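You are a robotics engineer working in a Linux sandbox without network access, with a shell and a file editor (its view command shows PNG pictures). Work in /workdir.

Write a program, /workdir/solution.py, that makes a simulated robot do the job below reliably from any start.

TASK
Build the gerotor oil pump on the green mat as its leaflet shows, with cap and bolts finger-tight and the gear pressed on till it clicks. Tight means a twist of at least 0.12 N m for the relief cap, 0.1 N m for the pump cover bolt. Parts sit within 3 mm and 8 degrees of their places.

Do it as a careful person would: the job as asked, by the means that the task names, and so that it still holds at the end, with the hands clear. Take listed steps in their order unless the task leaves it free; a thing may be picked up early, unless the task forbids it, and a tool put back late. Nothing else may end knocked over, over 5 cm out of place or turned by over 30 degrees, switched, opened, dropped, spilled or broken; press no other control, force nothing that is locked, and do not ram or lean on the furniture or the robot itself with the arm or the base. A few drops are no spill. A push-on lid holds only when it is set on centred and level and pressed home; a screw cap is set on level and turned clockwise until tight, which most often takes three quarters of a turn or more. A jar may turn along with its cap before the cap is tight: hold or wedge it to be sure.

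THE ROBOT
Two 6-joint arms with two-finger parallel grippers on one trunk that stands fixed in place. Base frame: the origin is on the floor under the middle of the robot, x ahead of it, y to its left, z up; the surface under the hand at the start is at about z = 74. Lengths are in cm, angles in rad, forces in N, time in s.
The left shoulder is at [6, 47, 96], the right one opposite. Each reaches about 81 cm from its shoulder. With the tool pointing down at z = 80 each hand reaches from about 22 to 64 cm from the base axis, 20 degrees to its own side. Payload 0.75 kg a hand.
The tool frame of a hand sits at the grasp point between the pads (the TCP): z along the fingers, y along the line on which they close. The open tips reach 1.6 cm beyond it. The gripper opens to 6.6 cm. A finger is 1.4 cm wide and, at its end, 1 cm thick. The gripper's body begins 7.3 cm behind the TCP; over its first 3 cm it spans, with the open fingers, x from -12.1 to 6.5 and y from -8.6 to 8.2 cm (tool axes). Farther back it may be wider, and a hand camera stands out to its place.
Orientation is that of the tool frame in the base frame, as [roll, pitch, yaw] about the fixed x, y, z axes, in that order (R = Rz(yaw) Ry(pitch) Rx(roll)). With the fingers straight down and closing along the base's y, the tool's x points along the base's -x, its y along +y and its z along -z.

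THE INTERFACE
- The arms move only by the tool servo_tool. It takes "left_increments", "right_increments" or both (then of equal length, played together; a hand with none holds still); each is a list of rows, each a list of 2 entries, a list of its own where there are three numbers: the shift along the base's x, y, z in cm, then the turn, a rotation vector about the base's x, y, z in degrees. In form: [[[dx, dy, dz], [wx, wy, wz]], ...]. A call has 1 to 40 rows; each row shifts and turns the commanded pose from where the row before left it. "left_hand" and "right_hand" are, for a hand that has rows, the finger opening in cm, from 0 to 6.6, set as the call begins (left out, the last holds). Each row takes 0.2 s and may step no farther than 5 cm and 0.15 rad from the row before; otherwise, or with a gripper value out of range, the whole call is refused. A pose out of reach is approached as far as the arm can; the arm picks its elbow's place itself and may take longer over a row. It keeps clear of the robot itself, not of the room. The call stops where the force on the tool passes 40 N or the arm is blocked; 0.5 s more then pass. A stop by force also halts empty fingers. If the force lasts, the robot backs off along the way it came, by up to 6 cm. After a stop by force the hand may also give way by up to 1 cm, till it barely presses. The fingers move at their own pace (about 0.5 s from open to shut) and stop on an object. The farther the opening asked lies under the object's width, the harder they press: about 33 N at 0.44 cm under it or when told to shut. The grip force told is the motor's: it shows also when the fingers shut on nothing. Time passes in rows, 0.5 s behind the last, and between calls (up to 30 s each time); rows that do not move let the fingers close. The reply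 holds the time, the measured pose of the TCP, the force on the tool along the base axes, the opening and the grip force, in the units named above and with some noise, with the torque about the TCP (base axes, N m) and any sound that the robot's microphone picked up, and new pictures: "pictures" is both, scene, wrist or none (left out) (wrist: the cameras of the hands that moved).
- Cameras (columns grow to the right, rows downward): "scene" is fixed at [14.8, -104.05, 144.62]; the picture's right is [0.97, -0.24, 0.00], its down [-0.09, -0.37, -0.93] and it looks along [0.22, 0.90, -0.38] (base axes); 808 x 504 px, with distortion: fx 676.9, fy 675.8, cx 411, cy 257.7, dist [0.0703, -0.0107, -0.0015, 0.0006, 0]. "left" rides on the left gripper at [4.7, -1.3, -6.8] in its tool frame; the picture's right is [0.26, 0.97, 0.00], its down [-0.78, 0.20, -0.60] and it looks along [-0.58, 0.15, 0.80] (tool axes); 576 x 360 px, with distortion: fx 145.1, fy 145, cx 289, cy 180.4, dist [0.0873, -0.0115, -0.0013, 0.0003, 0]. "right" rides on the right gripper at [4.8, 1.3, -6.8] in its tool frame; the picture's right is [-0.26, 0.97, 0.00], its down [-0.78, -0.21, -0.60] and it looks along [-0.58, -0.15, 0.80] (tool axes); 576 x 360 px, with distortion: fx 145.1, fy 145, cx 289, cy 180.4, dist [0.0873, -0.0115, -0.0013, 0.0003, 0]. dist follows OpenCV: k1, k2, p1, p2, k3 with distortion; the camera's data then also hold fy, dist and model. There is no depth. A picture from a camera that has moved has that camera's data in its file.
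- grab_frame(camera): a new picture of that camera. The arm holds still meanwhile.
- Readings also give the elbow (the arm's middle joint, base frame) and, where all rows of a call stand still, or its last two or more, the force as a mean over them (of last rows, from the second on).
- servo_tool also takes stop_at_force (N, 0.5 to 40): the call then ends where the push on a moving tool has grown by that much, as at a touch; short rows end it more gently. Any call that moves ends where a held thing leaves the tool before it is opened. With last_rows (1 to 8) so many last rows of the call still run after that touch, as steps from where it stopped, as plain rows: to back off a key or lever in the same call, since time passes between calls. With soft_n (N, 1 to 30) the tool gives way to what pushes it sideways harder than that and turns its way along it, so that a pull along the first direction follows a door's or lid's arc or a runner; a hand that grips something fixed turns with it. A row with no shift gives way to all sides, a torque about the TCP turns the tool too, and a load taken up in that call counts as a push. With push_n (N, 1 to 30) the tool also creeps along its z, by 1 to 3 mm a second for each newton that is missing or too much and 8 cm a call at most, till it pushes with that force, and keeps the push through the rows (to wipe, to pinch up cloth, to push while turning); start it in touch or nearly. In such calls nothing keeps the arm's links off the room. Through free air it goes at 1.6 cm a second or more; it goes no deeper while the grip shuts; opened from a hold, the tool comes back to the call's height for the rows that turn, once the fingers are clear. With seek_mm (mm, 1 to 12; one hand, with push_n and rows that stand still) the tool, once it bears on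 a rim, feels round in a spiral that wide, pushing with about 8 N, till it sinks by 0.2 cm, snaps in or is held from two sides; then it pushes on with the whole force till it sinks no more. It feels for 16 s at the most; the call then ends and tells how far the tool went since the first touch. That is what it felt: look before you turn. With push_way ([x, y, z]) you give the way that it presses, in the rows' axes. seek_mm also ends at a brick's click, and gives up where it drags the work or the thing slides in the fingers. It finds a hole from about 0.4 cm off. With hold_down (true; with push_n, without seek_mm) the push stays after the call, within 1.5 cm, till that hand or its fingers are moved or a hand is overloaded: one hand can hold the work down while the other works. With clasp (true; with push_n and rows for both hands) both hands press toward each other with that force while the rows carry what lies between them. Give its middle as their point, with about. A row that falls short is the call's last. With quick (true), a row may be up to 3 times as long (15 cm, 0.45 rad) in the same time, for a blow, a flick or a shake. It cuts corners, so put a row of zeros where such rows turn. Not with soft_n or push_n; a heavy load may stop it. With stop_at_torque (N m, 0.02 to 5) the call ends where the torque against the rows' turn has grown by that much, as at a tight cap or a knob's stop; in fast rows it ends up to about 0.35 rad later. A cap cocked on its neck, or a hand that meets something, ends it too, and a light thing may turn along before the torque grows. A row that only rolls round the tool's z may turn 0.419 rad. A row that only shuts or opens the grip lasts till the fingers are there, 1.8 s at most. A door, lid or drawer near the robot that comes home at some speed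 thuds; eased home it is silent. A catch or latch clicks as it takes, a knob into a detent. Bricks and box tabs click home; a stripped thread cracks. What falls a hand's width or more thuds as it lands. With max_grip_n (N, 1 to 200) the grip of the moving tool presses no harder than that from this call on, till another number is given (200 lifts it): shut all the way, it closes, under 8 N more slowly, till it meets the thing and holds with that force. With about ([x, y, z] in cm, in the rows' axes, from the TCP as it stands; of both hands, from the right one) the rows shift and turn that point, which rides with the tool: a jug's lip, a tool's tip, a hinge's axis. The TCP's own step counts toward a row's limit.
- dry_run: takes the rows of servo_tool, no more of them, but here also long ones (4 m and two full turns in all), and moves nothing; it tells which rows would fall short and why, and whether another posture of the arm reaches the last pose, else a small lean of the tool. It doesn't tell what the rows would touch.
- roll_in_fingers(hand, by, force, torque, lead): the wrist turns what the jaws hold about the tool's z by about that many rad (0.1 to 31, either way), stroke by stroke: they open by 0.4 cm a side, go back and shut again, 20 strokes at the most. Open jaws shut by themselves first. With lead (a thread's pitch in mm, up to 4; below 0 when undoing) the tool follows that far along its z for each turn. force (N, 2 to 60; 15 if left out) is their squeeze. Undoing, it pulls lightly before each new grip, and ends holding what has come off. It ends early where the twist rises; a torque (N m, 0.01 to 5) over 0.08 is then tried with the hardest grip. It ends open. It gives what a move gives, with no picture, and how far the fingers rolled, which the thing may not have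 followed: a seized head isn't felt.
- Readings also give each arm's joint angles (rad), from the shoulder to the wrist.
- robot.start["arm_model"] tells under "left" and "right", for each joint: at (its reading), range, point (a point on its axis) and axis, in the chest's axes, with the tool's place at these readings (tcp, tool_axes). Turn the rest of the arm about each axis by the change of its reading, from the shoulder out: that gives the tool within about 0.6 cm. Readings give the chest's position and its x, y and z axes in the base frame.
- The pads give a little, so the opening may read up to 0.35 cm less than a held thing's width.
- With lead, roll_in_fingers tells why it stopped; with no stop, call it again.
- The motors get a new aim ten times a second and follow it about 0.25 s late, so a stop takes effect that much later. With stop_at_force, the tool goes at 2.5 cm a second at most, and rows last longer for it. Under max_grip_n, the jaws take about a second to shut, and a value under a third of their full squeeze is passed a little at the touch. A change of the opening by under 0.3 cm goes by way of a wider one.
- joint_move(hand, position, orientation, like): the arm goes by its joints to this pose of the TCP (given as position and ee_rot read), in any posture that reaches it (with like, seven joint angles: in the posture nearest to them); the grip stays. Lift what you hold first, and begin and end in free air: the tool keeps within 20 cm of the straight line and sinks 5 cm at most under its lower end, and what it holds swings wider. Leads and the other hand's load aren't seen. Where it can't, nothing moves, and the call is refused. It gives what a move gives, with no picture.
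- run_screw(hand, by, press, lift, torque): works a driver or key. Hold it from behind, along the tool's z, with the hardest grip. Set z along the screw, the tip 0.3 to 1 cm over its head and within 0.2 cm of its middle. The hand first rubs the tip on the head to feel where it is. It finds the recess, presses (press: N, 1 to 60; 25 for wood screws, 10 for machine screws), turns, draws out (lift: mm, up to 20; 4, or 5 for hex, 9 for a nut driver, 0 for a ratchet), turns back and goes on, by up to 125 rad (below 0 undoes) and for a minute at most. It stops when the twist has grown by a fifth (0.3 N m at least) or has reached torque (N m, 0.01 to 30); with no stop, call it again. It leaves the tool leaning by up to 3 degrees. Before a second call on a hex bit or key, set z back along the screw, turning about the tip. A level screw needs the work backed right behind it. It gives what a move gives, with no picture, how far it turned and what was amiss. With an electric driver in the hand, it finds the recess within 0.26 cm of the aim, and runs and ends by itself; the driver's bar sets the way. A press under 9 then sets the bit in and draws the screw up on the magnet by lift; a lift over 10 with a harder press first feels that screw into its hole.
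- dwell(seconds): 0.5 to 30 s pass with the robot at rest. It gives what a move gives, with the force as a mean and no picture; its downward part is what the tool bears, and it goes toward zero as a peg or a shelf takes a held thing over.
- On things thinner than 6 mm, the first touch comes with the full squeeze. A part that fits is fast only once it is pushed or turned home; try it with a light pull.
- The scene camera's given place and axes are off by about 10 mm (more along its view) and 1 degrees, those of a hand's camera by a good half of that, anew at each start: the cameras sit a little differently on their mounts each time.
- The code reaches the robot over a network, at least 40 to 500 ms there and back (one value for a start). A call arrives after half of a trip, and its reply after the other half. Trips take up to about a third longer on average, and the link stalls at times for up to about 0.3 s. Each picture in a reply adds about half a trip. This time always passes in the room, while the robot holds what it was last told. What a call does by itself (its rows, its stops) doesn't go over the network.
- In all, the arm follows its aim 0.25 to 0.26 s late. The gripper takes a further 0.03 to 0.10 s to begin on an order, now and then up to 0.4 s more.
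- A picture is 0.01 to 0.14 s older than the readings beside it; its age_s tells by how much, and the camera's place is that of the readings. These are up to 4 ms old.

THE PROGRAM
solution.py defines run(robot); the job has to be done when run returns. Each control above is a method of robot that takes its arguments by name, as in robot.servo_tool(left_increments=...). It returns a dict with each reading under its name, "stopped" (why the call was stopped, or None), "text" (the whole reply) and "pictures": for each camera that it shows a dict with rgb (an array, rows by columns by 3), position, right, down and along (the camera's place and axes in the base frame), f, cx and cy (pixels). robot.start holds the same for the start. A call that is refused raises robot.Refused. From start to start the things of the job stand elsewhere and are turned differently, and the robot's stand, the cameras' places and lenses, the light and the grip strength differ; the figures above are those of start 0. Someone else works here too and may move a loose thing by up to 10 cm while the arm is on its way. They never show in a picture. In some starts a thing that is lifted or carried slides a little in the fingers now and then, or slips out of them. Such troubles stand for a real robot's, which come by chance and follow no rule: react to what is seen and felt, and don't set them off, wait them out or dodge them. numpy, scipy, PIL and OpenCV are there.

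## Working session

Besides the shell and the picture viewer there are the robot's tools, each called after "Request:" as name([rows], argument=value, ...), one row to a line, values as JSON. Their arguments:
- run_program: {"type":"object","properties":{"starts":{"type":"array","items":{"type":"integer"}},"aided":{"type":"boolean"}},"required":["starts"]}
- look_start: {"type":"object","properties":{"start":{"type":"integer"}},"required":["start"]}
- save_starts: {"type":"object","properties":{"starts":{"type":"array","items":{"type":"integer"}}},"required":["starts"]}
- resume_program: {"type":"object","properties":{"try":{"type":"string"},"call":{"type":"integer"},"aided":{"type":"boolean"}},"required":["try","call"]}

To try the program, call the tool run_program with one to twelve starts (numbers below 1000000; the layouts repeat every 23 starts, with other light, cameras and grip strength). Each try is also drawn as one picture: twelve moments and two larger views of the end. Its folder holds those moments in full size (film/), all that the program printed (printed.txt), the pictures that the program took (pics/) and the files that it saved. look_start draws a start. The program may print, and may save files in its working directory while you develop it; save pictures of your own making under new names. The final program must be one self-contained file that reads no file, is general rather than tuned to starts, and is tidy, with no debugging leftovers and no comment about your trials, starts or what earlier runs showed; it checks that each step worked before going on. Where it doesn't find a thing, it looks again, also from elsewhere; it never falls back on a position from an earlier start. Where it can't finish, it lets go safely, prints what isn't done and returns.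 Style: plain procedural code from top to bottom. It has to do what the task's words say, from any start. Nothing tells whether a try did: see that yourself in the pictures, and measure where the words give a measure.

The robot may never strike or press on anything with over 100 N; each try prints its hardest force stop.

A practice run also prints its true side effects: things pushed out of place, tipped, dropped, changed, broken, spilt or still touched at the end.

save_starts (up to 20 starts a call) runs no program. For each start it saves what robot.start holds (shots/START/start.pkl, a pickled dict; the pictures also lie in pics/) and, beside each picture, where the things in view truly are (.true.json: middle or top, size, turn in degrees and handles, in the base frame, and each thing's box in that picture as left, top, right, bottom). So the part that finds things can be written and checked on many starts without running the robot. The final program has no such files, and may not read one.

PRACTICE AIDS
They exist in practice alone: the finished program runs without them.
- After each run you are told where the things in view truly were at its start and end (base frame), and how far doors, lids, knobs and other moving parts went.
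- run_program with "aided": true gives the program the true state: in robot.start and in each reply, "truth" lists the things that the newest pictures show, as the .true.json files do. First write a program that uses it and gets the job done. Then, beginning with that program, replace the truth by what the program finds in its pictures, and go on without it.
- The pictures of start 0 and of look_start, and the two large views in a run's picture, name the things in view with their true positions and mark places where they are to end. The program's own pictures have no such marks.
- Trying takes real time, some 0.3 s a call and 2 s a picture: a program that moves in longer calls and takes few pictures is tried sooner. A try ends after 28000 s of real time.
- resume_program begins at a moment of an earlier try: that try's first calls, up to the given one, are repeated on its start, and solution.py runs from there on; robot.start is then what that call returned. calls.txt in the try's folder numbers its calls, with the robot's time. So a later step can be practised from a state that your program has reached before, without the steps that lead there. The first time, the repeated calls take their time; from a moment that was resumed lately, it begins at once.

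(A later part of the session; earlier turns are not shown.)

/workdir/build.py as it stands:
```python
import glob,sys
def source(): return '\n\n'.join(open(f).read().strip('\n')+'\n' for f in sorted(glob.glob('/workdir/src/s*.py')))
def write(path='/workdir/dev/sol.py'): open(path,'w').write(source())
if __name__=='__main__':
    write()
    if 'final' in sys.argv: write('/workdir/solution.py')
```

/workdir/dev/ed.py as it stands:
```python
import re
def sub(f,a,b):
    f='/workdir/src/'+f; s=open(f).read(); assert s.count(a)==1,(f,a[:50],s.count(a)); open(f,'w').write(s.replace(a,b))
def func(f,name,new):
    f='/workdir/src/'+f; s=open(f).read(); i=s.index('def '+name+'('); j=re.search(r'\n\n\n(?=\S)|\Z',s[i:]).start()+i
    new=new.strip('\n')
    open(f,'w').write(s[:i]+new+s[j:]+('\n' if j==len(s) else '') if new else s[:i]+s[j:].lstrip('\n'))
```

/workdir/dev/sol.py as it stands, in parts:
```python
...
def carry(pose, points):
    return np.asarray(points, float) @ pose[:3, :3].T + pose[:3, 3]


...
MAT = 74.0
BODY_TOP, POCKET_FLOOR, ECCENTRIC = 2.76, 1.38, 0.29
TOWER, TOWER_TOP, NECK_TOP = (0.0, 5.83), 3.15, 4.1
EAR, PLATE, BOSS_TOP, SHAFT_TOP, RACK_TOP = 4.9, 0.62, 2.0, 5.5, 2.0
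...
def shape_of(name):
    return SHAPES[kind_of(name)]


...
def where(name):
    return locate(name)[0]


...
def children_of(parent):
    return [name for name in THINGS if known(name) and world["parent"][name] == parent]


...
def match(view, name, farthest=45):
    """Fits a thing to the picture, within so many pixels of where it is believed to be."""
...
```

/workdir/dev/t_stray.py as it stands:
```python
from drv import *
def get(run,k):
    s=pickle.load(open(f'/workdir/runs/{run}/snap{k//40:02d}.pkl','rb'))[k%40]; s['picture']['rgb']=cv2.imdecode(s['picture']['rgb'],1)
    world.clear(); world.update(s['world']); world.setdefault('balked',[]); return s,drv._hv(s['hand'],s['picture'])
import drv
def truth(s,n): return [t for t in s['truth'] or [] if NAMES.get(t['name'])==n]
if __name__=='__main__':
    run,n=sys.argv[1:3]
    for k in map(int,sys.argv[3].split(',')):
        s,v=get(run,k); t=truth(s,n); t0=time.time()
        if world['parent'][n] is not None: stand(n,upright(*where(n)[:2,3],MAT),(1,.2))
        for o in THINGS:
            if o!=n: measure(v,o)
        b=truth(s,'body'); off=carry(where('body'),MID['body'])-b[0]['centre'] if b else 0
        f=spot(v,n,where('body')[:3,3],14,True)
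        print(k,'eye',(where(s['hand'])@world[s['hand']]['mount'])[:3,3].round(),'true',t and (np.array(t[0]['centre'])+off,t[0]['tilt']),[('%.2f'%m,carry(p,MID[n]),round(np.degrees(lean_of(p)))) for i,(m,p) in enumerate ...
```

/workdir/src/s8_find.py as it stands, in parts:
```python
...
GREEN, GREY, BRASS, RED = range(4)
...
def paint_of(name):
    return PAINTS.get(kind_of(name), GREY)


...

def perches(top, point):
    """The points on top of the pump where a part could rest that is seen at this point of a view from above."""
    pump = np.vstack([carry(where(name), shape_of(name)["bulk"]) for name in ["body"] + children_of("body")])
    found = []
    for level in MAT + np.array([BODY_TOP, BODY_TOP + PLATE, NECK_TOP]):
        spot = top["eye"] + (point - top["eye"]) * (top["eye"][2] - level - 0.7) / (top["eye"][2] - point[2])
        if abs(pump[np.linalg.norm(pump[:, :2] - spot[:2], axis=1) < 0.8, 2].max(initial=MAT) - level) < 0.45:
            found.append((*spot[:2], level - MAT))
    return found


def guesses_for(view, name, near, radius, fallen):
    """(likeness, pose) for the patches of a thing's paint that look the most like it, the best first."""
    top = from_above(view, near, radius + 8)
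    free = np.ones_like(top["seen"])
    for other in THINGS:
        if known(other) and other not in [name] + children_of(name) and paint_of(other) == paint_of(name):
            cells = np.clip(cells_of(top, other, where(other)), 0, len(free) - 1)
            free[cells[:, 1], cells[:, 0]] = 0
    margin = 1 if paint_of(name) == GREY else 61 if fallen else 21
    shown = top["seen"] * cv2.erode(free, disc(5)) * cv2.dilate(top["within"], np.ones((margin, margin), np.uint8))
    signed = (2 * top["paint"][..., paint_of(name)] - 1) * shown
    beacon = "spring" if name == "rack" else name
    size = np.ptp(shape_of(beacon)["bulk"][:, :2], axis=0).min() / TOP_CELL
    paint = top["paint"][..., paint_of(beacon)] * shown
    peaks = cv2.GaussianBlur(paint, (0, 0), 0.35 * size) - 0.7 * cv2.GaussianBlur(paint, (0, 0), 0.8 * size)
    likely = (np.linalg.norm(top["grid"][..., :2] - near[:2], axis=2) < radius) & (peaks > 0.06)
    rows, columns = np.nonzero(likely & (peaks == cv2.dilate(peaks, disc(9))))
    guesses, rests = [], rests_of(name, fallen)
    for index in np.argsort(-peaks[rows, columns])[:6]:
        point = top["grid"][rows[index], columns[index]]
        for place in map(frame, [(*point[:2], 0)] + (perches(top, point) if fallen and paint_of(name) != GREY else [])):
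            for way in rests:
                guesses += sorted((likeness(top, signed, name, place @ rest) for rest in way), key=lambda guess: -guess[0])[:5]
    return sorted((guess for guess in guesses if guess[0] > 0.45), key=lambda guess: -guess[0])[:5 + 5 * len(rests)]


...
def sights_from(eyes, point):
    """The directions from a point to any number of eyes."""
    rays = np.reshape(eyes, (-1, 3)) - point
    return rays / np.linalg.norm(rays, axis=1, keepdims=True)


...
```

```bash
cd /workdir/dev; export OMP_NUM_THREADS=1 OPENBLAS_NUM_THREADS=1; python3 - <<'EOF'
from ed import *
func('s8_find.py','perches','''def perches(top, point):
    """The points, on top of the pump or else in sight on the mat, where a part seen at a point of a view from above may rest."""
    pump = np.vstack([carry(where(name), shape_of(name)["bulk"]) for name in ["body"] + children_of("body")])
    sight = sights_from(top["eye"], point)[0]
    found = [(*point[:2], 0)] * bool(np.linalg.norm(np.cross(pump - point, sight), axis=1)[pump[:, 2] > point[2]].min() > 0.3)
    for level in MAT + np.array([BODY_TOP, BODY_TOP + PLATE, NECK_TOP]):
        spot = point + sight * (level + 0.7 - point[2]) / sight[2]
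        if abs(pump[np.linalg.norm(pump[:, :2] - spot[:2], axis=1) < 0.8, 2].max(initial=MAT) - level) < 0.45:
            found.append((*spot[:2], level - MAT))
    return found
''')
sub('s8_find.py','''map(frame, [(*point[:2], 0)] + (perches(top, point) if fallen and paint_of(name) != GREY else [])):''','''map(frame, perches(top, point) if fallen and paint_of(name) != GREY else [(*point[:2], 0)]):''')
EOF
python3 ../build.py; python3 t_stray.py 024_start477 cap 94,96,98,100,102; python3 t_stray.py 024_start324 spring 85,107,129; cat /tmp/m1.txt
```

```text
94 eye [ 43. -24.  91.] true (array([ 48.51, -20.78,  77.96]), 91) [('0.83', array([ 48.43, -20.81,  77.84]), 90)] 0.4s
96 eye [ 47. -19.  91.] true (array([ 48.55, -20.71,  77.96]), 91) [('0.75', array([ 48.5 , -20.76,  77.84]), 90)] 0.3s
98 eye [ 47. -17.  90.] true (array([ 48.54, -20.72,  77.96]), 91) [('0.71', array([ 48.47, -20.71,  77.84]), 90), ('0.68', array([ 48.65, -20.68,  77.84]), 90)] 0.4s
100 eye [ 39. -15.  88.] true (array([ 48.51, -20.73,  77.96]), 91) [('0.76', array([ 48.79, -20.95,  77.84]), 90), ('0.63', array([ 48.75, -20.93,  77.71]), 0)] 0.4s
102 eye [ 46. -19.  88.] true (array([ 48.5 , -20.73,  77.96]), 91) [('0.70', array([ 48.5 , -20.68,  77.84]), 90), ('0.62', array([ 48.48, -20.85,  77.84]), 90)] 0.4s
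85 eye [42. 18. 95.] true (array([44.81, 10.32, 78.66]), 87) [('0.85', array([45.43,  8.3 , 74.54]), 90), ('0.78', array([44.95,  9.73, 77.3 ]), 90), ('0.70', array([45.08, 10.17, 78.64]), 90), ('0.67', array([45.06,  8.9 , 75.2 ]), 0)] 0.6s
107 eye [42. 18. 95.] true (array([44.82, 10.31, 78.66]), 86) [('0.77', array([45.44,  8.49, 74.54]), 90), ('0.73', array([45.08,  8.89, 75.2 ]), 0), ('0.73', array([44.65, 10.3 , 78.64]), 90)] 0.5s
129 eye [42. 18. 95.] true (array([44.63, 10.29, 78.66]), 90) [('0.80', array([45.44,  8.27, 74.54]), 90), ('0.78', array([44.97,  9.71, 77.3 ]), 90), ('0.69', array([44.94, 10.2 , 78.64]), 90)] 0.5s
```

```bash
cd /workdir; python3 - <<'EOF'
import collections,os,re
c=collections.Counter()
for d in os.listdir('runs'):
    m=re.match(r'(\d+)_start(\d+)',d)
    if m and int(m[1])>=19: c[int(m[2])%23]+=1
print([(k,c[k]) for k in range(23)])
EOF
python3 dev/lint.py | tail; cat src/s6_move.py; df -h /workdir | tail -1
```

```text
[(0, 1), (1, 1), (2, 1), (3, 3), (4, 1), (5, 2), (6, 6), (7, 3), (8, 1), (9, 1), (10, 2), (11, 1), (12, 4), (13, 2), (14, 1), (15, 1), (16, 2), (17, 1), (18, 1), (19, 3), (20, 1), (21, 1), (22, 1)]
undefined kind in top
undefined prisms in top
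undefined hand in top
undefined part in top
undefined side in top
undefined x in top
undefined y in top
undefined z in top
unused set()
lines 2178 long [296, 1025, 1026, 1027, 1029, 1242, 1570]
# ---------------------------------------------------------------- moving an arm
# A joint follows its aim only outside a dead band. Its sag is the middle of that band, its slack the aim's place in it.

DOWN = np.diag([-1.0, 1.0, -1.0])
STIFFNESS = np.array([4300, 21000, 45000, 2000, 3700, 1900])
ROLL = np.eye(6)[5]
WIDE, WRIST, ARM = 6.6, 20.0, 60.6


def restate(hand, aim):
    """Commands an aim outright. Rows only tell changes, and the robot's own sum of them drifts."""
    arm, pose = world[hand], forward(world[hand]["chain"], aim)[0]
    arm["aim"], angles = aim, Rotation.from_matrix(pose[:3, :3]).as_euler("xyz")
    with suppress(world["robot"].Refused):
        take_readings(world["robot"].joint_move(hand=hand, position=pose[:3, 3].tolist(), orientation=angles.tolist(),
                                                like=list(arm["angles"])))


def rows_along(chain, path):
    """(row, joints) for steps along a path of joint angles, none longer than a row may be."""
    rows = []
    for start, end in zip(path, path[1:]):
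        step = gap(forward(chain, start)[0], forward(chain, end)[0]).round(9)
        if length(step[:3]) > 4.8 or length(step[3:]) > (0.145 if (end - start)[:5].any() else 0.4):
            rows += rows_along(chain, [start, (start + end) / 2, end])
        else:
            rows.append(([step[:3].tolist(), np.degrees(step[3:]).tolist()], end))
    return rows


def drive(hand, path, opening=None, **options):
    """Leads the joints' aim along a path, one row for each of its points."""
    arm = world[hand]
    rows = rows_along(arm["chain"], [arm["aim"], *path])
    if opening is not None:
        options[hand + "_hand"] = float(np.clip(opening, 0, WIDE))
    for first in range(0, len(rows), 40):
        increments, aims = zip(*rows[first:first + 40])
        reply = world["robot"].servo_tool(**{hand + "_increments": list(increments)}, **options)
        take_readings(reply)
        arm["aim"], world["heard"] = aims[-1], world["heard"] + str(reply.get("heard") or "")
        if reply["stopped"]:
            restate(hand, arm["joints"])
        for name in children_of(hand):
            if arm["opening"] < 0.5 or "left the tool" in (reply["stopped"] or ""):
                stand(name, upright(*where(name)[:2, 3], MAT, yaw_of(where(name))), (1.0, 0.2))
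                raise RuntimeError(f"the {name} slipped out of the fingers")
        if reply["stopped"]:
            break
    return reply


def pause(hand, rows=1, opening=None, **options):
    return drive(hand, [world[hand]["aim"]] * rows, opening, **options)


def slack_of(hand):
    return world[hand]["aim"] - world[hand]["joints"] - world[hand]["sag"]


def tool_pose(tips, facing, tilt=0.0):
    """The tool with its fingertips at a point, its camera looking along a heading and its fingers tilted that way."""
    return frame(tips, turn(UP * facing) @ turn((0, -tilt, 0)) @ DOWN) @ frame(-TIP)


def facing_of(tools):
    return np.arctan2(-tools[..., 0, 1], tools[..., 1, 1])


def from_shoulder(hand, point):
    """How far a point lies from the shoulder, level, and along which heading."""
    x, y = point[:2] - world[hand]["chain"]["points"][1, :2]
    return np.hypot(x, y), np.arctan2(y, x)


def postures(hand, tools):
    """For any number of tool poses: how far the wrist is from the shoulder, and the rough joint angles, elbow up."""
    across, ahead = tools[..., :3, 1], tools[..., :3, 2]
    wrist = tools[..., :3, 3] - WRIST * ahead - world[hand]["chain"]["points"][1]
    stretch = np.linalg.norm(wrist, axis=-1)
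    bearing, rise = np.arctan2(wrist[..., 1], wrist[..., 0]), np.arcsin(wrist[..., 2] / stretch)
    bend = np.arccos(np.minimum(stretch / ARM, 1))
    forearm = np.stack([np.cos(bend - rise) * np.cos(bearing), np.cos(bend - rise) * np.sin(bearing), np.sin(rise - bend)], -1)
    side = np.stack([-np.sin(bearing), np.cos(bearing), 0 * bearing], -1)
    hinge = np.cross(forearm, ahead)
    return stretch, np.stack([-bearing, np.pi / 2 - 0.2 - rise - bend, 2 * bend + 0.2,
                              np.arctan2(-(side * ahead).sum(-1), (side * hinge).sum(-1)),
                              np.arccos(np.clip((forearm * ahead).sum(-1), -1, 1)),
                              np.arctan2((np.cross(hinge, ahead) * across).sum(-1), (hinge * across).sum(-1))], -1)


def joints_for(hand, goal):
    """The readings at which the tool truly stands at the goal, or None if the arm can't get there."""
    arm = world[hand]
    goal = goal @ inverse(world["pose"][hand + " play"] @ world["pose"][hand])
    joints = solve_joints(arm["chain"], goal, postures(hand, goal)[1] + [0, -0.02, 0.04, 0, 0, 0])
    if joints is None:
        return None
    joints = joints - arm["error"]
    low, high = arm["chain"]["range"].T
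    return joints if (joints > low + 0.08).all() and (joints < high - 0.01).all() else None


def turn_joints(hand, change, pace=2.5, free=True, **options):
    """Turns the joints by so much, taking up their slack first. A move in free air shows where their bands end."""
    arm = world[hand]
    start, way = arm["joints"], np.sign(change) * (np.abs(change) > 1e-4)
    first = arm["aim"] + way * np.maximum(0, 0.9 * arm["band"] - way * slack_of(hand))
    poses = [forward(arm["chain"], first + change * share)[0] for share in np.linspace(0, 1, 7)]
    steps = np.array([gap(pose, after) for pose, after in zip(poses, poses[1:])])
    count = int(6 * max(np.linalg.norm(steps[:, :3], axis=1).max() / pace, np.linalg.norm(steps[:, 3:], axis=1).max() / 0.1)) + 1
    reply = drive(hand, [first + change * row / count for row in range(int(count < 4), count + 1)], **options)
    if reply["stopped"]:
        raise RuntimeError(f"the {hand} arm was stopped: {reply['stopped']}")
    if free:
        moved, slack, band = way * (arm["joints"] - start), slack_of(hand), arm["band"]
        trust = np.clip(moved / 0.05, 0.4, 1) * (moved > 0.004)
        surprise = slack - np.clip(slack + trust * (way * band - slack), -band, band)
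        if np.abs(change).max() < 0.08:
            arm["band"] = np.clip(band + way * surprise / 2, 0.85 * BAND, 1.45 * BAND)
        arm["sag"] = arm["sag"] + surprise - way * (arm["band"] - band)
    return reply


def move(hand, goal, **options):
    joints = joints_for(hand, goal)
    if joints is None:
        raise RuntimeError(f"the {hand} arm can't reach a pose")
    return turn_joints(hand, joints - world[hand]["joints"], **options)


def miss_of(hand, goal, point=TIP):
    """The shift that a point of the tool lacks, and the turn that the tool lacks, to a goal."""
    return gap(where(hand) @ frame(point), goal @ frame(point))


def rates_at(hand, point=TIP):
    """The shift of a point of the tool, and the tool's turn, for a step of each joint."""
    pose, rates = forward(world[hand]["chain"], world[hand]["joints"] + world[hand]["error"])
    rates[:3] += np.cross(rates[3:].T, pose[:3, :3] @ point).T
    return rates


def joint_steps(hand, step, allowed, point, sticky):
    """The joints' change for a step of a point of the tool. Sticky joints are left alone where the others can do."""
    step, rates = step / allowed, rates_at(hand, point) / allowed[:, None]
    change = np.linalg.solve(rates.T @ rates + np.eye(6), rates.T @ step)
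    for joint in sticky:
        others = rates * (np.arange(6) != joint)
        without = np.linalg.solve(others.T @ others + np.eye(6), others.T @ step)
        if length(others @ without - step) < 0.75:
            rates, change = others, without
    return change


def settle(hand, goal, point=TIP, tolerance=0.06, level=0.3, tries=5):
    """Creeps up on a goal in free air until a point of the tool is within the tolerance of its place sideways.
    The shoulder, which sticks the most, always comes from above."""
    allowed = np.array([tolerance, tolerance, level, 0.022, 0.022, tolerance / 6])
    for _ in range(tries):
        miss = miss_of(hand, goal, point)
        if max(length(miss[:2]) / tolerance, np.abs(miss / allowed).max()) < 1:
            return
        change = joint_steps(hand, miss, allowed, point, (1, 2, 5, 3, 0))
        if change[1] < -1e-4:
            turn_joints(hand, change + np.array([0, -0.025, 0, 0, 0.025, 0]))
            move(hand, goal, pace=0.6)
        else:
            turn_joints(hand, 0.85 * change)


def pressure(hand):
    """With how many newtons the hand presses down, by how far its aim lies beyond the dead bands."""
    rates, slack, band = rates_at(hand)[2], slack_of(hand), world[hand]["band"]
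    return -rates @ (slack - np.clip(slack, -band, band)) / (rates ** 2 / STIFFNESS).sum()


def pressing_aim(hand, force):
    """The aim at which the hand, where it stands, presses straight down with this force."""
    arm, rates = world[hand], rates_at(hand)[2]
    return arm["joints"] + arm["sag"] - force * rates / STIFFNESS - np.sign(force * rates) * arm["band"] * (np.abs(rates) > 12)


def press(hand, force):
    """Presses down with about this force. A reading far beyond it shows that the arm sags more than was thought."""
    for _ in range(2):
        reply = drive(hand, np.linspace(world[hand]["aim"], pressing_aim(hand, force), 3 + int(force / 4))[1:])
        surplus = reply[hand + "_force"][2] - force - 7
        if not force or surplus < 4:
            break
        world[hand]["sag"] = world[hand]["sag"] + surplus * rates_at(hand)[2] / STIFFNESS


def lower(hand, goal, point=TIP, force=4.0):
    """Goes down to a goal in short steps, or till it presses with this force. Tells how far it stays above the goal."""
    for _ in range(20):
        miss = miss_of(hand, goal, point)
        if miss[2] > -0.12 or pressure(hand) > force:
            break
        step = np.r_[0.8 * miss[:2], max(0.75 * miss[2], -0.5), 0.5 * miss[3:5], 0.7 * miss[5]]
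        change = joint_steps(hand, step, np.array([0.04, 0.04, 0.08, 0.015, 0.015, 0.01]), point, (2, 5, 3, 0))
        turn_joints(hand, change, pace=0.3, free=False)
    return -miss_of(hand, goal, point)[2]
/dev/vda        252G  4.9G   77G   6% /
```

```bash
cd /workdir; cat src/s9_job.py src/s9z_run.py
```

```text
# ---------------------------------------------------------------- handling a part

# The height on the body at which a part begins to enter, how far it is led in, and how far will do.
ENTRIES = {"outer rotor": (BODY_TOP, 0.55, 0.3), "inner rotor": (BODY_TOP, 1.4, 1.05), "plunger": (NECK_TOP, 0.6, 0.33),
           "spring": (NECK_TOP, 1.1, 0.7), "cap": (NECK_TOP + 0.5, 0.85, 0.66), "bolt": (BODY_TOP + PLATE + 1.5, 0.8, 0.48),
           "cover": (POCKET_FLOOR + SHAFT_TOP, 4.15, 3.75), "gear": (POCKET_FLOOR + SHAFT_TOP, 1.9, 1.2)}


def expect(hand, name, shift):
    """Measures a thing that may have moved a little since it was last seen. Gives all the things that are seen."""
    doubt(name, [shift, shift, 0, 0, 0, shift / 6], LEVEL)
    seen = look(hand)
    if name not in seen:
        raise RuntimeError(f"the {name} is not where it was")
    return seen


def withdraw(hand, heights=(0.8, 4), pace=0.8):
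    start = where(hand)
    for height in heights:
        move(hand, raised(hand, start, height), pace=pace)


def descend(hand, name, goal, hover):
    """Lowers the open fingers round a part. They come down anew if the arm has sunk or strayed from the goal."""
    for _ in range(3):
        settle(hand, raised(hand, goal, hover), tolerance=0.1)
        if lower(hand, goal) > 0.35:
            raise RuntimeError(f"the fingers met something on their way to the {name}")
        press(hand, 0)
        miss = miss_of(hand, goal)
        if abs(miss[2]) < 0.23 and length(miss[:2]) < 0.25:
            break


def check_hold(view, name):
    """Measures a held part anew, as it may have slid, swung or spun between the fingertips. Tells whether it is seen.
    On a small part a swing or a shift along the line of sight can't be made out, so it is taken only to slide."""
    tool, large = where(view["hand"]), paint_of(name) == GREY
    turns, droop = name in ("body", "cover", "inner rotor", "cap"), 0.03 if name in ("body", "cover") else 0.006
    tips = carry(inverse(world["pose"][name]), TIP)
    doubt(name, [0.02, 0.02, 0.12 if large else 0.07, droop, droop, 0.04 if turns else 0.01], LEVEL, tips)
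    if match(view, name)["score"] > 0.52 and measure(view, name):
        return True
    if large:
        doubt(name, [0.15, 0.02, 0.2, 2 * droop, 0.06, 0.01], tool, tips)
    slides = np.arange(0, 3.6 if name == "inner rotor" else 1.1, 0.5 if large else 0.25)
    slips = np.array([(slide, swing, spin) for slide in slides for swing in (0, -0.22, 0.22)[:1 + 2 * large]
                      for spin in (0, -0.13, 0.13, -0.26, 0.26)[:1 + 4 * turns]])
    pose, down = frame(-TIP) @ world["pose"][name], -tool[2, :3]
    steps = [inverse(pose) @ frame(slide * down, turn(spin * down) @ turn((0, swing, 0))) @ pose for slide, swing, spin in slips]
    return measure_among(view, name, steps, (slips != 0) @ (0.03 if large else 0.1, 0.08, 0.02))


def pick(hand, name, grip):
    def goal(height):
        return raised(hand, where(name) @ grip, height)
    tall = top_of(name)[2] - carry(goal(0), TIP)[2]
    world["astray"].add(name)
    world["failed"].append(goal(0))
    call_on(hand)
    travel(hand, goal(tall + 2.5), opening_for(name))
    expect(hand, name, 0.15)
    move(hand, goal(min(tall, 1.3) + 0.6), pace=1)
    expect(hand, name, 0.03)
    descend(hand, name, goal(0), min(tall, 1.3) + 0.6)
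    look(hand)
    pause(hand, 3, 0)
    width = HOLDS[kind_of(name)][1]
    if not 0.85 * width - 0.35 < world[hand]["opening"] < width + 0.45:
        raise RuntimeError(f"the fingers did not get the {name}")
    drag = min(drags_for(hand, name, where(hand)), free_run(hand, name))
    attach(name, hand)
    pose = world["pose"][name]
    displace(name, inverse(pose) @ frame((0, -carry(pose @ grip, TIP)[1], 0)) @ pose)
    doubt(name, [0.04, 0.04, 0.02, 0.005, 0.005, 0.05], where(hand))
    look(hand)
    if drag > 0.3:
        move(hand, frame(drag * inward(hand, name)) @ where(hand), pace=0.7, free=False)
    world[hand]["sag"] = world[hand]["sag"] + 14 * MASSES.get(name, 0) * rates_at(hand, pose[:3, 3])[2] / STIFFNESS
    withdraw(hand, (0.6, 1.8, 3.2) if name in RACK_HOLES else (1.2, 3.5))
    world["failed"].pop()
    check_hold(picture_by(hand), name)


def let_go(hand, name, parent, pose):
    """Opens the fingers and draws back. The part is taken to come to rest at a pose on the parent."""
    press(hand, 0)
    if parent is None:
        stand(name, pose, (0.3, 0.1), 0.002 + 0.05 * lying(pose))
    else:
        set_node(name, parent, pose, [0.04, 0.04, 0.15, 0.01, 0.01, 0.06])
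    pause(hand, 3, world[hand]["opening"] + 1.3)
    withdraw(hand)


def put(hand, name, place):
    def goal(height):
        return raised(hand, place @ inverse(world["pose"][name]), height)
    travel(hand, goal(2))
    view = picture_by(hand)
    check_hold(view, name)
    measure_all(view)
    if lower(hand, goal(-0.3)) > 0.9:
        raise RuntimeError(f"the {name} met something as it was set down")
    let_go(hand, name, None, frame((*where(name)[:2, 3], place[2, 3]), place))
    if name in look(hand) and can_stand(name):
        world["astray"].discard(name)


def set_down(hand, name):
    """Puts a held part on the best free place that the hand can reach with the grip that it has."""
    places, costs = free_places(name)
    index = best_place(hand, name, inverse(world["pose"][name]), places, costs)[1]
    if index is None:
        raise RuntimeError(f"there is no room to set the {name} down")
    put(hand, name, places[index])


def shift(name, plan):
    _, hand, grip, place = plan
    pick(hand, name, grip)
    put(hand, name, place)


def clear_away(names, keep_clear):
    """Moves one of these parts, the one moved the least so far, clear of the given points. Tells whether any could be."""
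    for name in sorted(names, key=world["cleared"].count):
        inspect(name)
        plan = best_shift(name, keep_clear)
        if plan[1]:
            world["cleared"].append(name)
            shift(name, plan)
            return True
    return False


def make_room(name, keep_clear=np.zeros((0, 3))):
    """Moves a neighbour away from a part that can't be brought any nearer."""
    lane = lane_of(min(HANDS, key=lambda hand: from_shoulder(hand, where(name)[:3, 3])[0]), name, 10)
    if not clear_away(loose_near(lane, 8, name), np.vstack([widened(lane[::4], 3), keep_clear])):
        raise RuntimeError(f"there is no way to get at the {name}")


def place_body():
    """Sees to it that the body stands on the mat where the main hand can work on it from straight above."""
    choose_arm()
    bother = 1.5
    for _ in range(9):
        inspect("body")
        _, site, in_the_way = best_site(world["main"], bother)
        stays, present = length(gap(site, where("body"))) < 0.01, place_costs("body", where("body")[None])
        lane = points_on(["body"]) if stays else lane_of(world["main"], "body")
        if clear_away(in_the_way + loose_near(lane, 1.3, "body"), np.vstack([widened(pump_at(site), 1.5), lane])):
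            continue
        plan = None if stays else best_shift("body")
        helps = plan and plan[1] and place_costs("body", plan[3][None]) < max(2, present - 0.4)
        site = plan[3] if helps else where("body") if present < 12 else site
        if clear_away(hemmed_in(site), np.vstack([widened(pump_at(site), 1.5), lane])):
            continue
        if helps:
            shift("body", plan)
            bother += 1
        elif present < 12:
            return
        else:
            make_room("body", widened(pump_at(site), 1.5))
    world["balked"].append(world["main"])
    raise RuntimeError("the body could not be brought within reach")


def fetch(name):
    """Gets a part into the main hand, by way of a nearer place on the mat where that makes it easier to fit."""
    hand = world["main"]
    for _ in range(6):
        if world["parent"][name] is None:
            inspect(name)
        grips = grips_of(name, where(name))
        cost, index = best_grip(hand, name, grips, fitting_costs(name, grips))
        plan = best_shift(name) if cost > 2.5 else (np.inf, None, None, None)
        if index is not None and cost < plan[0] + 0.5:
            return pick(hand, name, grips[index])
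        if plan[1] and (length(gap(plan[3], where(name))) > 1.5 or lying(where(name))):
            shift(name, plan)
        else:
            make_room(name)
    raise RuntimeError(f"the {name} could not be brought within reach")


def choose_seat(hand, name):
    """The way to turn the held part on the body that suits the arm and leaves the body in the camera's sight."""
    seats, (entry, depth, _) = seats_of(name), ENTRIES[kind_of(name)]
    tools = where("body") @ frame(UP * (entry - depth + 0.3 - SEATS[name][2])) @ seats @ inverse(world["pose"][name])
    outward = where("body")[:3, :3] @ (*SEATS[name][:2], 0) / 5
    boxes = np.delete(gripper_boxes(opening_for(name)), [0, 4], axis=0)
    index = best_of(hand, tools, 0.3 + 0.3 * tools[:, :3, 0] @ outward, boxes, obstacles())[1]
    if index is None:
        raise RuntimeError(f"the {name} is held in a way in which it can't be fitted")
    return seats[index]


def insert(name):
    """Leads the held part into its seat, and tries again, a little to the side, where it bears on a rim."""
    hand, (entry, depth, enough) = world["main"], ENTRIES[kind_of(name)]
    chosen, offset, height = choose_seat(hand, name), np.zeros(3), entry

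    def seat():
        return min(seats_of(name), key=lambda pose: length(gap(pose, chosen)))

    def goal(level):
        place = seat()
        if kind_of(name) == "bolt":
            holes = carry(world["pose"]["cover"], [(-EAR, 0, PLATE), (EAR, 0, PLATE)])
            place[:2, 3] += 0.7 * (holes[np.argmax(holes @ place[:3, 3])] - place[:3, 3])[:2]
        return where("body") @ frame(offset + UP * (level - place[2, 3])) @ place @ inverse(world["pose"][name])

    def foot():
        return carry(world["pose"][name], UP * shape_of(name)["bounds"][0, 2])
    travel(hand, raised(hand, goal(entry), 2))
    view = picture_by(hand)
    held = check_hold(view, name)
    doubt("body", [0.25, 0.25, 0, 0, 0, 0.04])
    if "body" not in measure_all(view):
        travel(hand, raised(hand, goal(entry) @ frame((-4, 0, 0)), 2))
        expect(hand, "body", 0.05)
        travel(hand, raised(hand, goal(entry), 2))
    move(hand, goal(entry + 0.5), pace=0.8)
    for attempt in range(5):
        for _ in range(3):
            settle(hand, goal(height + 0.4), foot())
            held |= name in expect(hand, "body", 0.02)
            if length(miss_of(hand, goal(height), foot())[:2]) < 0.07:
                break
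        if not held:
            break
        height = entry - depth + lower(hand, goal(entry - depth), foot())
        if entry - height > enough:
            return seat()
        move(hand, goal(height + 0.6), pace=0.5)
        held = check_hold(picture_by(hand), name)
        doubt("body", [0.1, 0.1, 0, 0, 0, 0.02])
        if name == "inner rotor":
            doubt("outer rotor", [0, 0, 0, 0, 0, 0.05])
        offset = 0.08 * np.sqrt(attempt) * heading(2.4 * attempt)
    if not held:
        withdraw(hand)
        set_down(hand, name)
    raise RuntimeError(f"the {name} did not go in" if held else f"the {name} was not seen to sit well in the fingers")
# ---------------------------------------------------------------- the steps of the leaflet

PITCH, FLAT = 0.125, np.pi / 3
# How far above its seat a part stands before it is screwed or pressed home.
PROUD = {"cap": 0.7, "bolt": 0.72, "gear": 0.3}


def home_of(name):
    return np.array(SEATS[name] if world["parent"][name] == "body" else RACK_HOLES[name][:3, 3])


def height_of(name):
    """How far a part stands above its seat or its hole in the rack."""
    return world["pose"][name][2, 3] - home_of(name)[2]


def stand_home(name, height, yaw, spin):
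    """Takes a part to stand upright in its seat or hole, turned by about this yaw and no higher than it can."""
    proud = PROUD.get(kind_of(name), 0) * (world["parent"][name] == "body")
    pose = upright(*home_of(name) + UP * np.clip(height, 0, 1.1 * proud), yaw)
    set_node(name, world["parent"][name], pose, [0.03, 0.03, 0.03 + 0.08 * proud, 0.003, 0.003, spin])


def shows_home(view, name):
    """Whether a picture shows a part where it is believed to stand on the body or in the rack.
    Only its inner edges count, as the body's own outline looks like that of the cover or a rotor."""
    if not measure(view, world["parent"][name]):
        return False
    share = paint_share(view, name, view["back"] @ relate(view["hand"], name)[0])
    if name == "plunger":
        return share > 0.06
    if not measure_turned(view, name) or share < 0.3 or lean_of(world["pose"][name]) > 0.15:
        return False
    pose, edges = view["back"] @ relate(view["hand"], name)[0], edges_of(view, name)
    score = fit_pose(view, pose, edges[np.hypot(edges[:, 0], edges[:, 1]) < 2.4], 1e4 * np.eye(6), pose, (1.5,))["score"]
    return score > 0.42 and -0.3 < height_of(name) < 0.3 + 1.5 * PROUD.get(kind_of(name), 0)


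def check_home(name, slack=0.05):
    """Looks for a part in its seat or hole, give or take some slack, from where the hand is and then from elsewhere."""
    parent, pose, eyes = world["parent"][name], world["pose"][name], []
    for attempt in range(4):
        set_node(name, parent, pose, [slack, slack, 0.15 + slack, slack / 4, slack / 4, 0.06])
        if parent == "body":
            doubt("body", np.multiply([0.15, 0.15, 0, 0, 0, 0.03], 1 + attempt))
        view = view_of(top_of(name), 11, eyes) if attempt else picture_by(world["working"])
        if view is not None and shows_home(view, name):
            stand_home(name, height_of(name), yaw_of(world["pose"][name]), 0.02)
            return True
    return False


def regain(name):
    """After a mishap, finds the body again, and then the part: in its seat, in the rack or somewhere on the mat."""
    doubt("body", [0.3, 0.3, 0, 0, 0, 0.06])
    view = view_of(top_of("body"), 15)
    if view is None or "body" not in measure_all(view):
        inspect("body") if children_of("body") else place_body()
    if world["parent"][name] in HANDS or (world["parent"][name] is None and name not in world["astray"]):
        return
    last, proud = where(name), frame(UP * PROUD.get(kind_of(name), 0))
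    homes = {"body": proud @ seats_of(name)[0], "rack": RACK_HOLES.get(name), world["parent"][name]: world["pose"][name]}
    for parent in ("body", "rack"):
        if homes.get(parent) is not None and length(gap(where(parent) @ homes[parent], last)[:2]) < 6:
            set_node(name, parent, homes[parent], np.zeros(6))
            if check_home(name, 0.2):
                return
    stand(name, upright(*last[:2, 3], MAT, yaw_of(last)), (1.0, 0.2))
    world["astray"].add(name)


def over_head(hand, name):
    """The tool straight over a part on the body, with the wrist's axis on the seat's, the fingers on two flats,
    and the camera above the body, or one of its ears, as far as the wrist allows."""
    x, y, z = SEATS[name]
    tips = carry(where("body"), (x, y, z + height_of(name) + HOLDS[kind_of(name)][0]))
    bearing = from_shoulder(hand, tips)[1]
    outward = wrap(yaw_of(where("body")) + np.arctan2(y, x) - bearing, 2 * np.pi if x or y else np.pi)
    facing = bearing + np.clip(outward, -1.8, 1.8)
    return tool_pose(tips, facing + wrap(yaw_of(where(name)) - facing, FLAT)) @ frame((0.25, 0, 0))


def tip_height(hand):
    """How far the fingertips are above the body's foot."""
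    return carry(relate("body", hand)[0], TIP)[2]


def reach_down(hand, name):
    call_on(hand)
    travel(hand, raised(hand, over_head(hand, name), 3.5), opening_for(name))
    expect(hand, "body", 0.15)
    move(hand, raised(hand, over_head(hand, name), 1.8), pace=1)
    expect(hand, "body", 0.03)
    descend(hand, name, over_head(hand, name), 1.8)


def take_hold(hand, name):
    """Shuts the fingers on a part that stands on the body. Tells whether they have it where they should."""
    width = HOLDS[kind_of(name)][1]
    drive(hand, [pressing_aim(hand, 0)] * 3, 0)
    return width - 0.35 < world[hand]["opening"] < 1.12 * width


def release(hand, name):
    press(hand, 0)
    pause(hand, 3, opening_for(name))


def roll(hand, angle, pace=0.35, sink=0.0, **options):
    """Turns the wrist, counterclockwise from above, while the hand sinks by so much."""
    aim = world[hand]["aim"]
    change = ROLL * angle + np.linalg.solve(rates_at(hand), np.r_[-sink * UP, 0, 0, 0])
    return drive(hand, np.linspace(aim, aim + change, 2 + int(abs(angle) / pace))[1:], **options)


def twist_of(hand, reply):
    """The torque with which the hand turns clockwise."""
    return -float(np.dot(reply[hand + "_ft_torque"], world[hand]["read"][:3, 2]))


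def tighten(hand):
    """Turns on in small steps. Tells whether the twist that the screw takes comes to well over finger-tight."""
    press(hand, 14)
    twists = []
    for step in range(16):
        twists.append(twist_of(hand, roll(hand, -0.03, 0.02)))
        if step > 2 and np.mean(twists[-4:]) > 0.27:
            return True
        if step > 6 and np.mean(twists[-5:]) < 0.14:
            return False
    return np.mean(twists[-8:]) > 0.2


def stroke(hand, name):
    """Turns a cap or bolt that is in the fingers by two thirds of a turn, or till it is tight, and tells if it is.
    The hand presses down on it so that the body doesn't turn along. Fingertips that rub on the body prove nothing."""
    press(hand, 11)
    start = world[hand]["joints"][5]
    reply = roll(hand, -4 * FLAT, 0.105, 2 / 3 * PITCH, stop_at_torque=0.08)
    tight = (reply["stopped"] or twist_of(hand, reply) > 0.12) and tighten(hand) and tip_height(hand) > TOWER_TOP + 0.2
    height = height_of(name) + (world[hand]["joints"][5] - start) * PITCH / (2 * np.pi)
    stand_home(name, height, facing_of(where(hand)) - yaw_of(where("body")), 0.1)
    return tight


def note_miss(hand, name):
    """What a failed grip tells of a cap or bolt: the fingers were above its head, on its corners or on a bolt's flange."""
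    tips, height, opening = tip_height(hand) - SEATS[name][2], height_of(name), world[hand]["opening"]
    if opening < 0.9:
        height = min(height, tips - shape_of(name)["bounds"][1, 2])
    elif opening < 1.75:
        height = max(height, tips - 0.15)
    stand_home(name, height, yaw_of(world["pose"][name]) + FLAT / 3, 0.15)


def follow_body(hand, name, most):
    """Measures the body, which may have turned along with a screw by up to some angle. Tells whether it is seen."""
    view, pivot, yaws = picture_by(hand), frame(SEATS[name]), np.arange(0, most, 0.07)
    doubt("body", [0.15, 0.15, 0, 0, 0, 0.04], pivot=SEATS[name])
    steps = [pivot @ upright(0, 0, 0, -yaw) @ inverse(pivot) for yaw in yaws]
    return measure_among(view, "body", steps, yaws / 10) and "body" in measure_all(view)


def screw_in(name):
    hand, arm = world["main"], world[world["main"]]
    reach_down(hand, name)
    for _ in range(26):
        roll(hand, FLAT * np.floor((2.8 - arm["aim"][5]) / FLAT))
        gripped = take_hold(hand, name)
        tight = gripped and stroke(hand, name)
        if not gripped:
            note_miss(hand, name)
        release(hand, name)
        if tight:
            withdraw(hand)
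            follow_body(hand, name, 0.6)
            if check_home(name) and height_of(name) < 0.35:
                return
            raise RuntimeError(f"the {name} is stuck above its seat")
        roll(hand, joints_for(hand, over_head(hand, name))[5] - arm["aim"][5])
        if gripped and (follow_body(hand, name, 0.1) or follow_body(hand, name, 0.6)):
            settle(hand, over_head(hand, name), tolerance=0.12, level=0.12, tries=3)
        else:
            reach_down(hand, name)
    raise RuntimeError(f"the {name} did not come tight")


def skew_of(name):
    return wrap(yaw_of(world["pose"][name]), np.pi)


def true_up(name):
    """Turns the cover on the shaft till its holes stand over those of the body.
    It may turn as the fingers shut, so it is measured while they hold it."""
    hand = world["main"]
    for allowed in (0.035, 0.035, 0.05, 0.07, 0.09):
        if abs(skew_of(name)) < allowed:
            return
        reach_down(hand, name)
        for _ in range(4 * take_hold(hand, name)):
            view = picture_by(hand)
            if not measure_turned(view, name) or name not in measure_all(view) or abs(skew_of(name)) < 0.015:
                break
            turn_joints(hand, -skew_of(name) * ROLL, free=False)
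            stand_home(name, 0, yaw_of(world["pose"][name]) - skew_of(name), 0.02)
        release(hand, name)
        withdraw(hand)
        if not check_home(name):
            break
    raise RuntimeError(f"the {name} is not in line with the body")


def press_on(name):
    """Presses the gear down its shaft till it clicks."""
    hand = world["main"]
    reach_down(hand, name)
    if take_hold(hand, name):
        for force in (8, 13, 18, 18):
            press(hand, force)
    release(hand, name)
    withdraw(hand)
    if "snap" not in world["heard"] or not check_home(name):
        raise RuntimeError(f"the {name} did not click")


def fit(name):
    """Does one step of the leaflet, from whatever state an earlier attempt at it has left."""
    if name == "cap" and world["parent"]["spring"] != "body":
        fit("spring")
    if world["parent"][name] != "body":
        if world["parent"][name] != world["main"]:
            fetch(name)
        world["heard"] = ""
        seat = insert(name)
        let_go(world["main"], name, "body", frame(UP * PROUD.get(kind_of(name), 0)) @ seat)
        if not check_home(name):
            raise RuntimeError(f"the {name} is not seen in its seat")
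    finish = {"cap": screw_in, "cover": true_up, "bolt": screw_in, "gear": press_on}.get(kind_of(name))
    if finish:
        finish(name)


def back_off(for_good=False):
    """After a mishap the hand lets go of anything that it isn't carrying and rises.
    It sets down what it carries, unless that is a part which can't stand and will be tried again."""
    hand = world["working"]
    if hand is None:
        return
    press(hand, 0)
    pause(hand, 3, None if children_of(hand) else max(2.5, world[hand]["opening"] + 0.8))
    withdraw(hand, (2, 7), 1.5)
    for name in children_of(hand):
        if for_good or can_stand(name) or hand != world["main"] or lying(where(name)):
            set_down(hand, name)


def persist(step, *arguments):
    """Tries a step till it works, a few times at most."""
    for attempt in range(9):
        try:
            if attempt:
                back_off()
                if step is fit:
                    regain(*arguments)
                if arguments == ("cap",) and world["parent"]["cap"] != "body":
                    regain("spring")
                for name in world["astray"] & set(children_of(None)):
                    inspect(name)
            step(*arguments)
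            return True
        except (RuntimeError, world["robot"].Refused) as trouble:
            print("Trouble:", trouble)
    return False


def run(robot):
    start_world(robot)
    steps = [("finding the kit", survey), ("placing the body", place_body)]
    steps += [(f"fitting the {name}", fit, name) for name in SEATS]
    while steps and persist(*steps[0][1:]):
        steps.pop(0)
    if steps:
        persist(back_off, True)
    if world["working"] is not None:
        persist(park, world["working"])
    print("Not done: " + ", ".join(step[0] for step in steps) + "." if steps else "The pump is built.")
```

Request:
run_program(starts=[557,576,600,625], aided=true)

```text
start 557: the program ran to its end; ended at 1526 s after 989 calls; force stops 0; side effects: none; picture: runs/025_start557/film.png
truly, at the start (base frame, cm): pump body middle [46.7, -17.2, 76.0], turned 105.0 degrees; outer rotor middle [46.1, 12.1, 74.7], turned -124.0 degrees; inner rotor with shaft middle [37.5, 15.1, 78.2], turned -65.0 degrees; pump cover middle [58.0, 2.2, 75.0], turned -119.0 degrees; brass relief plunger middle [61.0, -14.5, 74.8], turned -8.0 degrees; red relief spring middle [37.5, -4.4, 76.1], turned -90.0 degrees; pump cover bolt middle [37.5, 7.1, 75.8], turned -90.0 degrees; pump cover bolt middle [37.5, 1.6, 75.8], turned -90.0 degrees; relief cap middle [48.1, -0.6, 74.9], turned 57.0 degrees; drive gear middle [32.8, -5.5, 74.9], turned -177.0 degrees; fuel injector middle [42.8, -27.2, 78.3], turned -90.0 degrees; fuel injector middle [42.8, -32.2, 78.3], turned -90.0 degrees; injector grommet middle [36.0, -26.7, 74.7], turned -90.0 degrees; fuel injector middle [42.8, -37.2, 78.3], turned -90.0 degrees; injector grommet middle [36.0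, -31.7, 74.7], turned -90.0 degrees; injector grommet middle [36.0, -36.7, 74.7], turned -90.0 degrees
truly, at the end (base frame, cm): pump body middle [46.4, -17.0, 76.0], turned 92.0 degrees; outer rotor middle [47.4, -16.7, 76.1], turned -152.0 degrees; inner rotor with shaft middle [47.3, -17.1, 77.6], turned -121.0 degrees; pump cover middle [47.4, -17.0, 77.8], turned -88.0 degrees; pump cover bolt middle [47.5, -21.9, 77.3], turned 99.0 degrees; pump cover bolt middle [47.2, -12.1, 77.3], turned -107.0 degrees; relief cap middle [41.6, -17.2, 78.2], turned 166.0 degrees; drive gear middle [47.3, -17.1, 79.8], turned -149.0 degrees; injector grommet middle [36.0, -31.7, 74.7], turned -90.0 degrees; fuel injector middle [42.8, -32.2, 78.3], turned -90.0 degrees; injector grommet middle [36.0, -36.7, 74.7], turned -90.0 degrees; fuel injector middle [42.8, -37.2, 78.3], turned -90.0 degrees; fuel injector middle [42.8, -27.2, 78.3], turned -90.0 degrees; injector grommet middle [36.0, -26.7, 74.7], turned -90.0 degrees; injector grommet middle [36.0, -41.7, 74.7], turned -90.0 degrees; fuel injector middle [42.8, -42.2, 78.3], turned -90.0 degrees

start 576: the program ran to its end; ended at 2340 s after 1251 calls; force stops 0; side effects: none; picture: runs/025_start576/film.png
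truly, at the start (base frame, cm): pump body middle [56.5, -13.0, 76.0], turned -64.0 degrees; outer rotor middle [49.4, 1.5, 74.7], turned 7.0 degrees; inner rotor with shaft middle [37.5, 5.1, 78.2], turned -65.0 degrees; pump cover middle [64.3, 3.7, 75.0], turned -67.0 degrees; brass relief plunger middle [31.9, 2.4, 74.8], turned 33.0 degrees; red relief spring middle [37.5, -14.5, 76.1], turned -90.0 degrees; pump cover bolt middle [37.5, -3.0, 75.8], turned -90.0 degrees; pump cover bolt middle [37.5, -8.5, 75.8], turned -90.0 degrees; relief cap middle [42.0, -17.9, 74.9], turned 178.0 degrees; drive gear middle [48.7, -29.7, 74.9], turned 124.0 degrees; fuel injector middle [42.8, -37.2, 78.3], turned -90.0 degrees; fuel injector middle [42.8, -42.2, 78.3], turned -90.0 degrees; injector grommet middle [36.0, -36.8, 74.7], turned -90.0 degrees; injector grommet middle [36.0, -41.8, 74.7], turned -90.0 degrees; fuel injector middle [42.8, -47.2, 78.3], turned -90.0 degrees; injector grommet middle [36.0, -46.8, 74.7], turned -90.0 degrees
truly, at the end (base frame, cm): pump body middle [48.9, -22.7, 76.0], turned 101.0 degrees; outer rotor middle [49.8, -22.3, 76.1], turned -39.0 degrees; inner rotor with shaft middle [49.8, -22.6, 77.6], turned -75.0 degrees; pump cover middle [49.9, -22.6, 77.8], turned -79.0 degrees; pump cover bolt middle [50.8, -27.4, 77.3], turned 137.0 degrees; pump cover bolt middle [48.9, -17.7, 77.3], turned -82.0 degrees; relief cap middle [44.2, -23.6, 78.2], turned -23.0 degrees; drive gear middle [49.8, -22.6, 79.8], turned 100.0 degrees; fuel injector middle [42.8, -37.2, 78.3], turned -90.0 degrees; injector grommet middle [36.0, -36.8, 74.7], turned -90.0 degrees; injector grommet middle [36.0, -41.8, 74.7], turned -90.0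 degrees; fuel injector middle [42.8, -42.2, 78.3], turned -90.0 degrees; injector grommet middle [36.0, -46.8, 74.7], turned -90.0 degrees; fuel injector middle [42.8, -47.2, 78.3], turned -90.0 degrees; injector grommet middle [36.0, -51.8, 74.7], turned -90.0 degrees; fuel injector middle [42.8, -52.2, 78.3], turned -90.0 degrees

start 600: the program ran to its end; ended at 1531 s after 1055 calls; force stops 0; side effects: none; picture: runs/025_start600/film.png
truly, at the start (base frame, cm): pump body middle [42.2, -2.8, 76.0], turned 175.0 degrees; outer rotor middle [50.7, 9.5, 74.7], turned -153.0 degrees; inner rotor with shaft middle [32.5, 15.1, 78.2], turned -65.0 degrees; pump cover middle [62.2, 13.5, 75.0], turned 102.0 degrees; brass relief plunger middle [52.3, 0.2, 74.8], turned -43.0 degrees; red relief spring middle [32.5, -4.5, 76.1], turned -90.0 degrees; pump cover bolt middle [32.5, 7.0, 75.8], turned -90.0 degrees; pump cover bolt middle [32.5, 1.5, 75.8], turned -90.0 degrees; relief cap middle [27.3, -8.9, 74.9], turned 59.0 degrees; drive gear middle [55.3, -13.4, 74.9], turned 33.0 degrees; fuel injector middle [37.8, -27.2, 78.3], turned -90.0 degrees; injector grommet middle [31.0, -26.8, 74.7], turned -90.0 degrees; fuel injector middle [37.8, -32.2, 78.3], turned -90.0 degrees; injector grommet middle [31.0, -31.8, 74.7], turned -90.0 degrees; fuel injector middle [37.8, -37.2, 78.3], turned -90.0 degrees; injector grommet middle [31.0, -36.8, 74.7], turned -90.0 degrees
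truly, at the end (base frame, cm): pump body middle [44.4, 15.3, 76.0], turned 169.0 degrees; inner rotor with shaft middle [44.6, 16.3, 77.6], turned -78.0 degrees; pump cover middle [44.6, 16.3, 77.8], turned -11.0 degrees; pump cover bolt middle [49.4, 15.4, 77.3], turned -79.0 degrees; pump cover bolt middle [39.8, 17.3, 77.3], turned 131.0 degrees; relief cap middle [43.4, 10.6, 78.2], turned 18.0 degrees; drive gear middle [44.6, 16.3, 79.8], turned 102.0 degrees; fuel injector middle [37.8, -32.2, 78.3], turned -90.0 degrees; fuel injector middle [37.8, -37.2, 78.3], turned -90.0 degrees; fuel injector middle [37.8, -27.2, 78.3], turned -90.0 degrees; fuel injector middle [37.8, -42.2, 78.3], turned -90.0 degrees; injector grommet middle [31.0, -31.8, 74.7], turned -90.0 degrees; injector grommet middle [31.0, -36.8, 74.7], turned -90.0 degrees; injector grommet middle [31.0, -26.8, 74.7], turned -90.0 degrees; injector grommet middle [31.0, -41.8, 74.7], turned -90.0 degrees; rail spacer middle [31.0, -47.3, 76.0], turned -90.0 degrees

start 625: the program ran to its end; ended at 1842 s after 1087 calls; force stops 0; side effects: none; picture: runs/025_start625/film.png
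truly, at the start (base frame, cm): pump body middle [51.5, -14.1, 76.0], turned 50.0 degrees; outer rotor middle [44.6, 2.9, 74.7], turned 19.0 degrees; inner rotor with shaft middle [37.5, 5.1, 78.2], turned -65.0 degrees; pump cover middle [56.0, 3.2, 75.0], turned 65.0 degrees; brass relief plunger middle [32.9, 0.4, 74.8], turned -18.0 degrees; red relief spring middle [37.5, -14.4, 76.1], turned -90.0 degrees; pump cover bolt middle [37.5, -2.9, 75.8], turned -90.0 degrees; pump cover bolt middle [37.5, -8.4, 75.8], turned -90.0 degrees; relief cap middle [64.0, -16.4, 74.9], turned -99.0 degrees; drive gear middle [55.3, -30.2, 74.9], turned 48.0 degrees; fuel injector middle [42.8, -37.2, 78.3], turned -90.0 degrees; injector grommet middle [36.0, -36.7, 74.7], turned -90.0 degrees; fuel injector middle [42.8, -42.2, 78.3], turned -90.0 degrees; injector grommet middle [36.0, -41.7, 74.7], turned -90.0 degrees; fuel injector middle [42.8, -47.2, 78.3], turned -90.0 degrees; injector grommet middle [36.0, -46.7, 74.7], turned -90.0 degrees
truly, at the end (base frame, cm): pump body middle [45.0, -22.2, 76.0], turned 16.0 degrees; pump cover middle [45.4, -23.1, 77.8], turned 16.0 degrees; pump cover bolt middle [40.6, -24.5, 77.3], turned -6.0 degrees; pump cover bolt middle [50.0, -21.8, 77.3], turned -128.0 degrees; relief cap middle [43.7, -17.6, 78.2], turned -86.0 degrees; drive gear middle [45.3, -23.2, 79.8], turned 143.0 degrees; fuel injector middle [42.8, -37.2, 78.3], turned -90.0 degrees; injector grommet middle [36.0, -36.7, 74.7], turned -90.0 degrees; injector grommet middle [36.0, -41.7, 74.7], turned -90.0 degrees; fuel injector middle [42.8, -42.2, 78.3], turned -90.0 degrees; injector grommet middle [36.0, -46.7, 74.7], turned -90.0 degrees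; fuel injector middle [42.8, -47.2, 78.3], turned -90.0 degrees; injector grommet middle [36.0, -51.7, 74.7], turned -90.0 degrees; fuel injector middle [42.8, -52.2, 78.3], turned -90.0 degrees; rail spacer middle [36.0, -57.2, 76.0], turned -90.0 degrees; brass pressure sensor middle [43.5, -57.5, 77.8], turned -90.0 degrees
```

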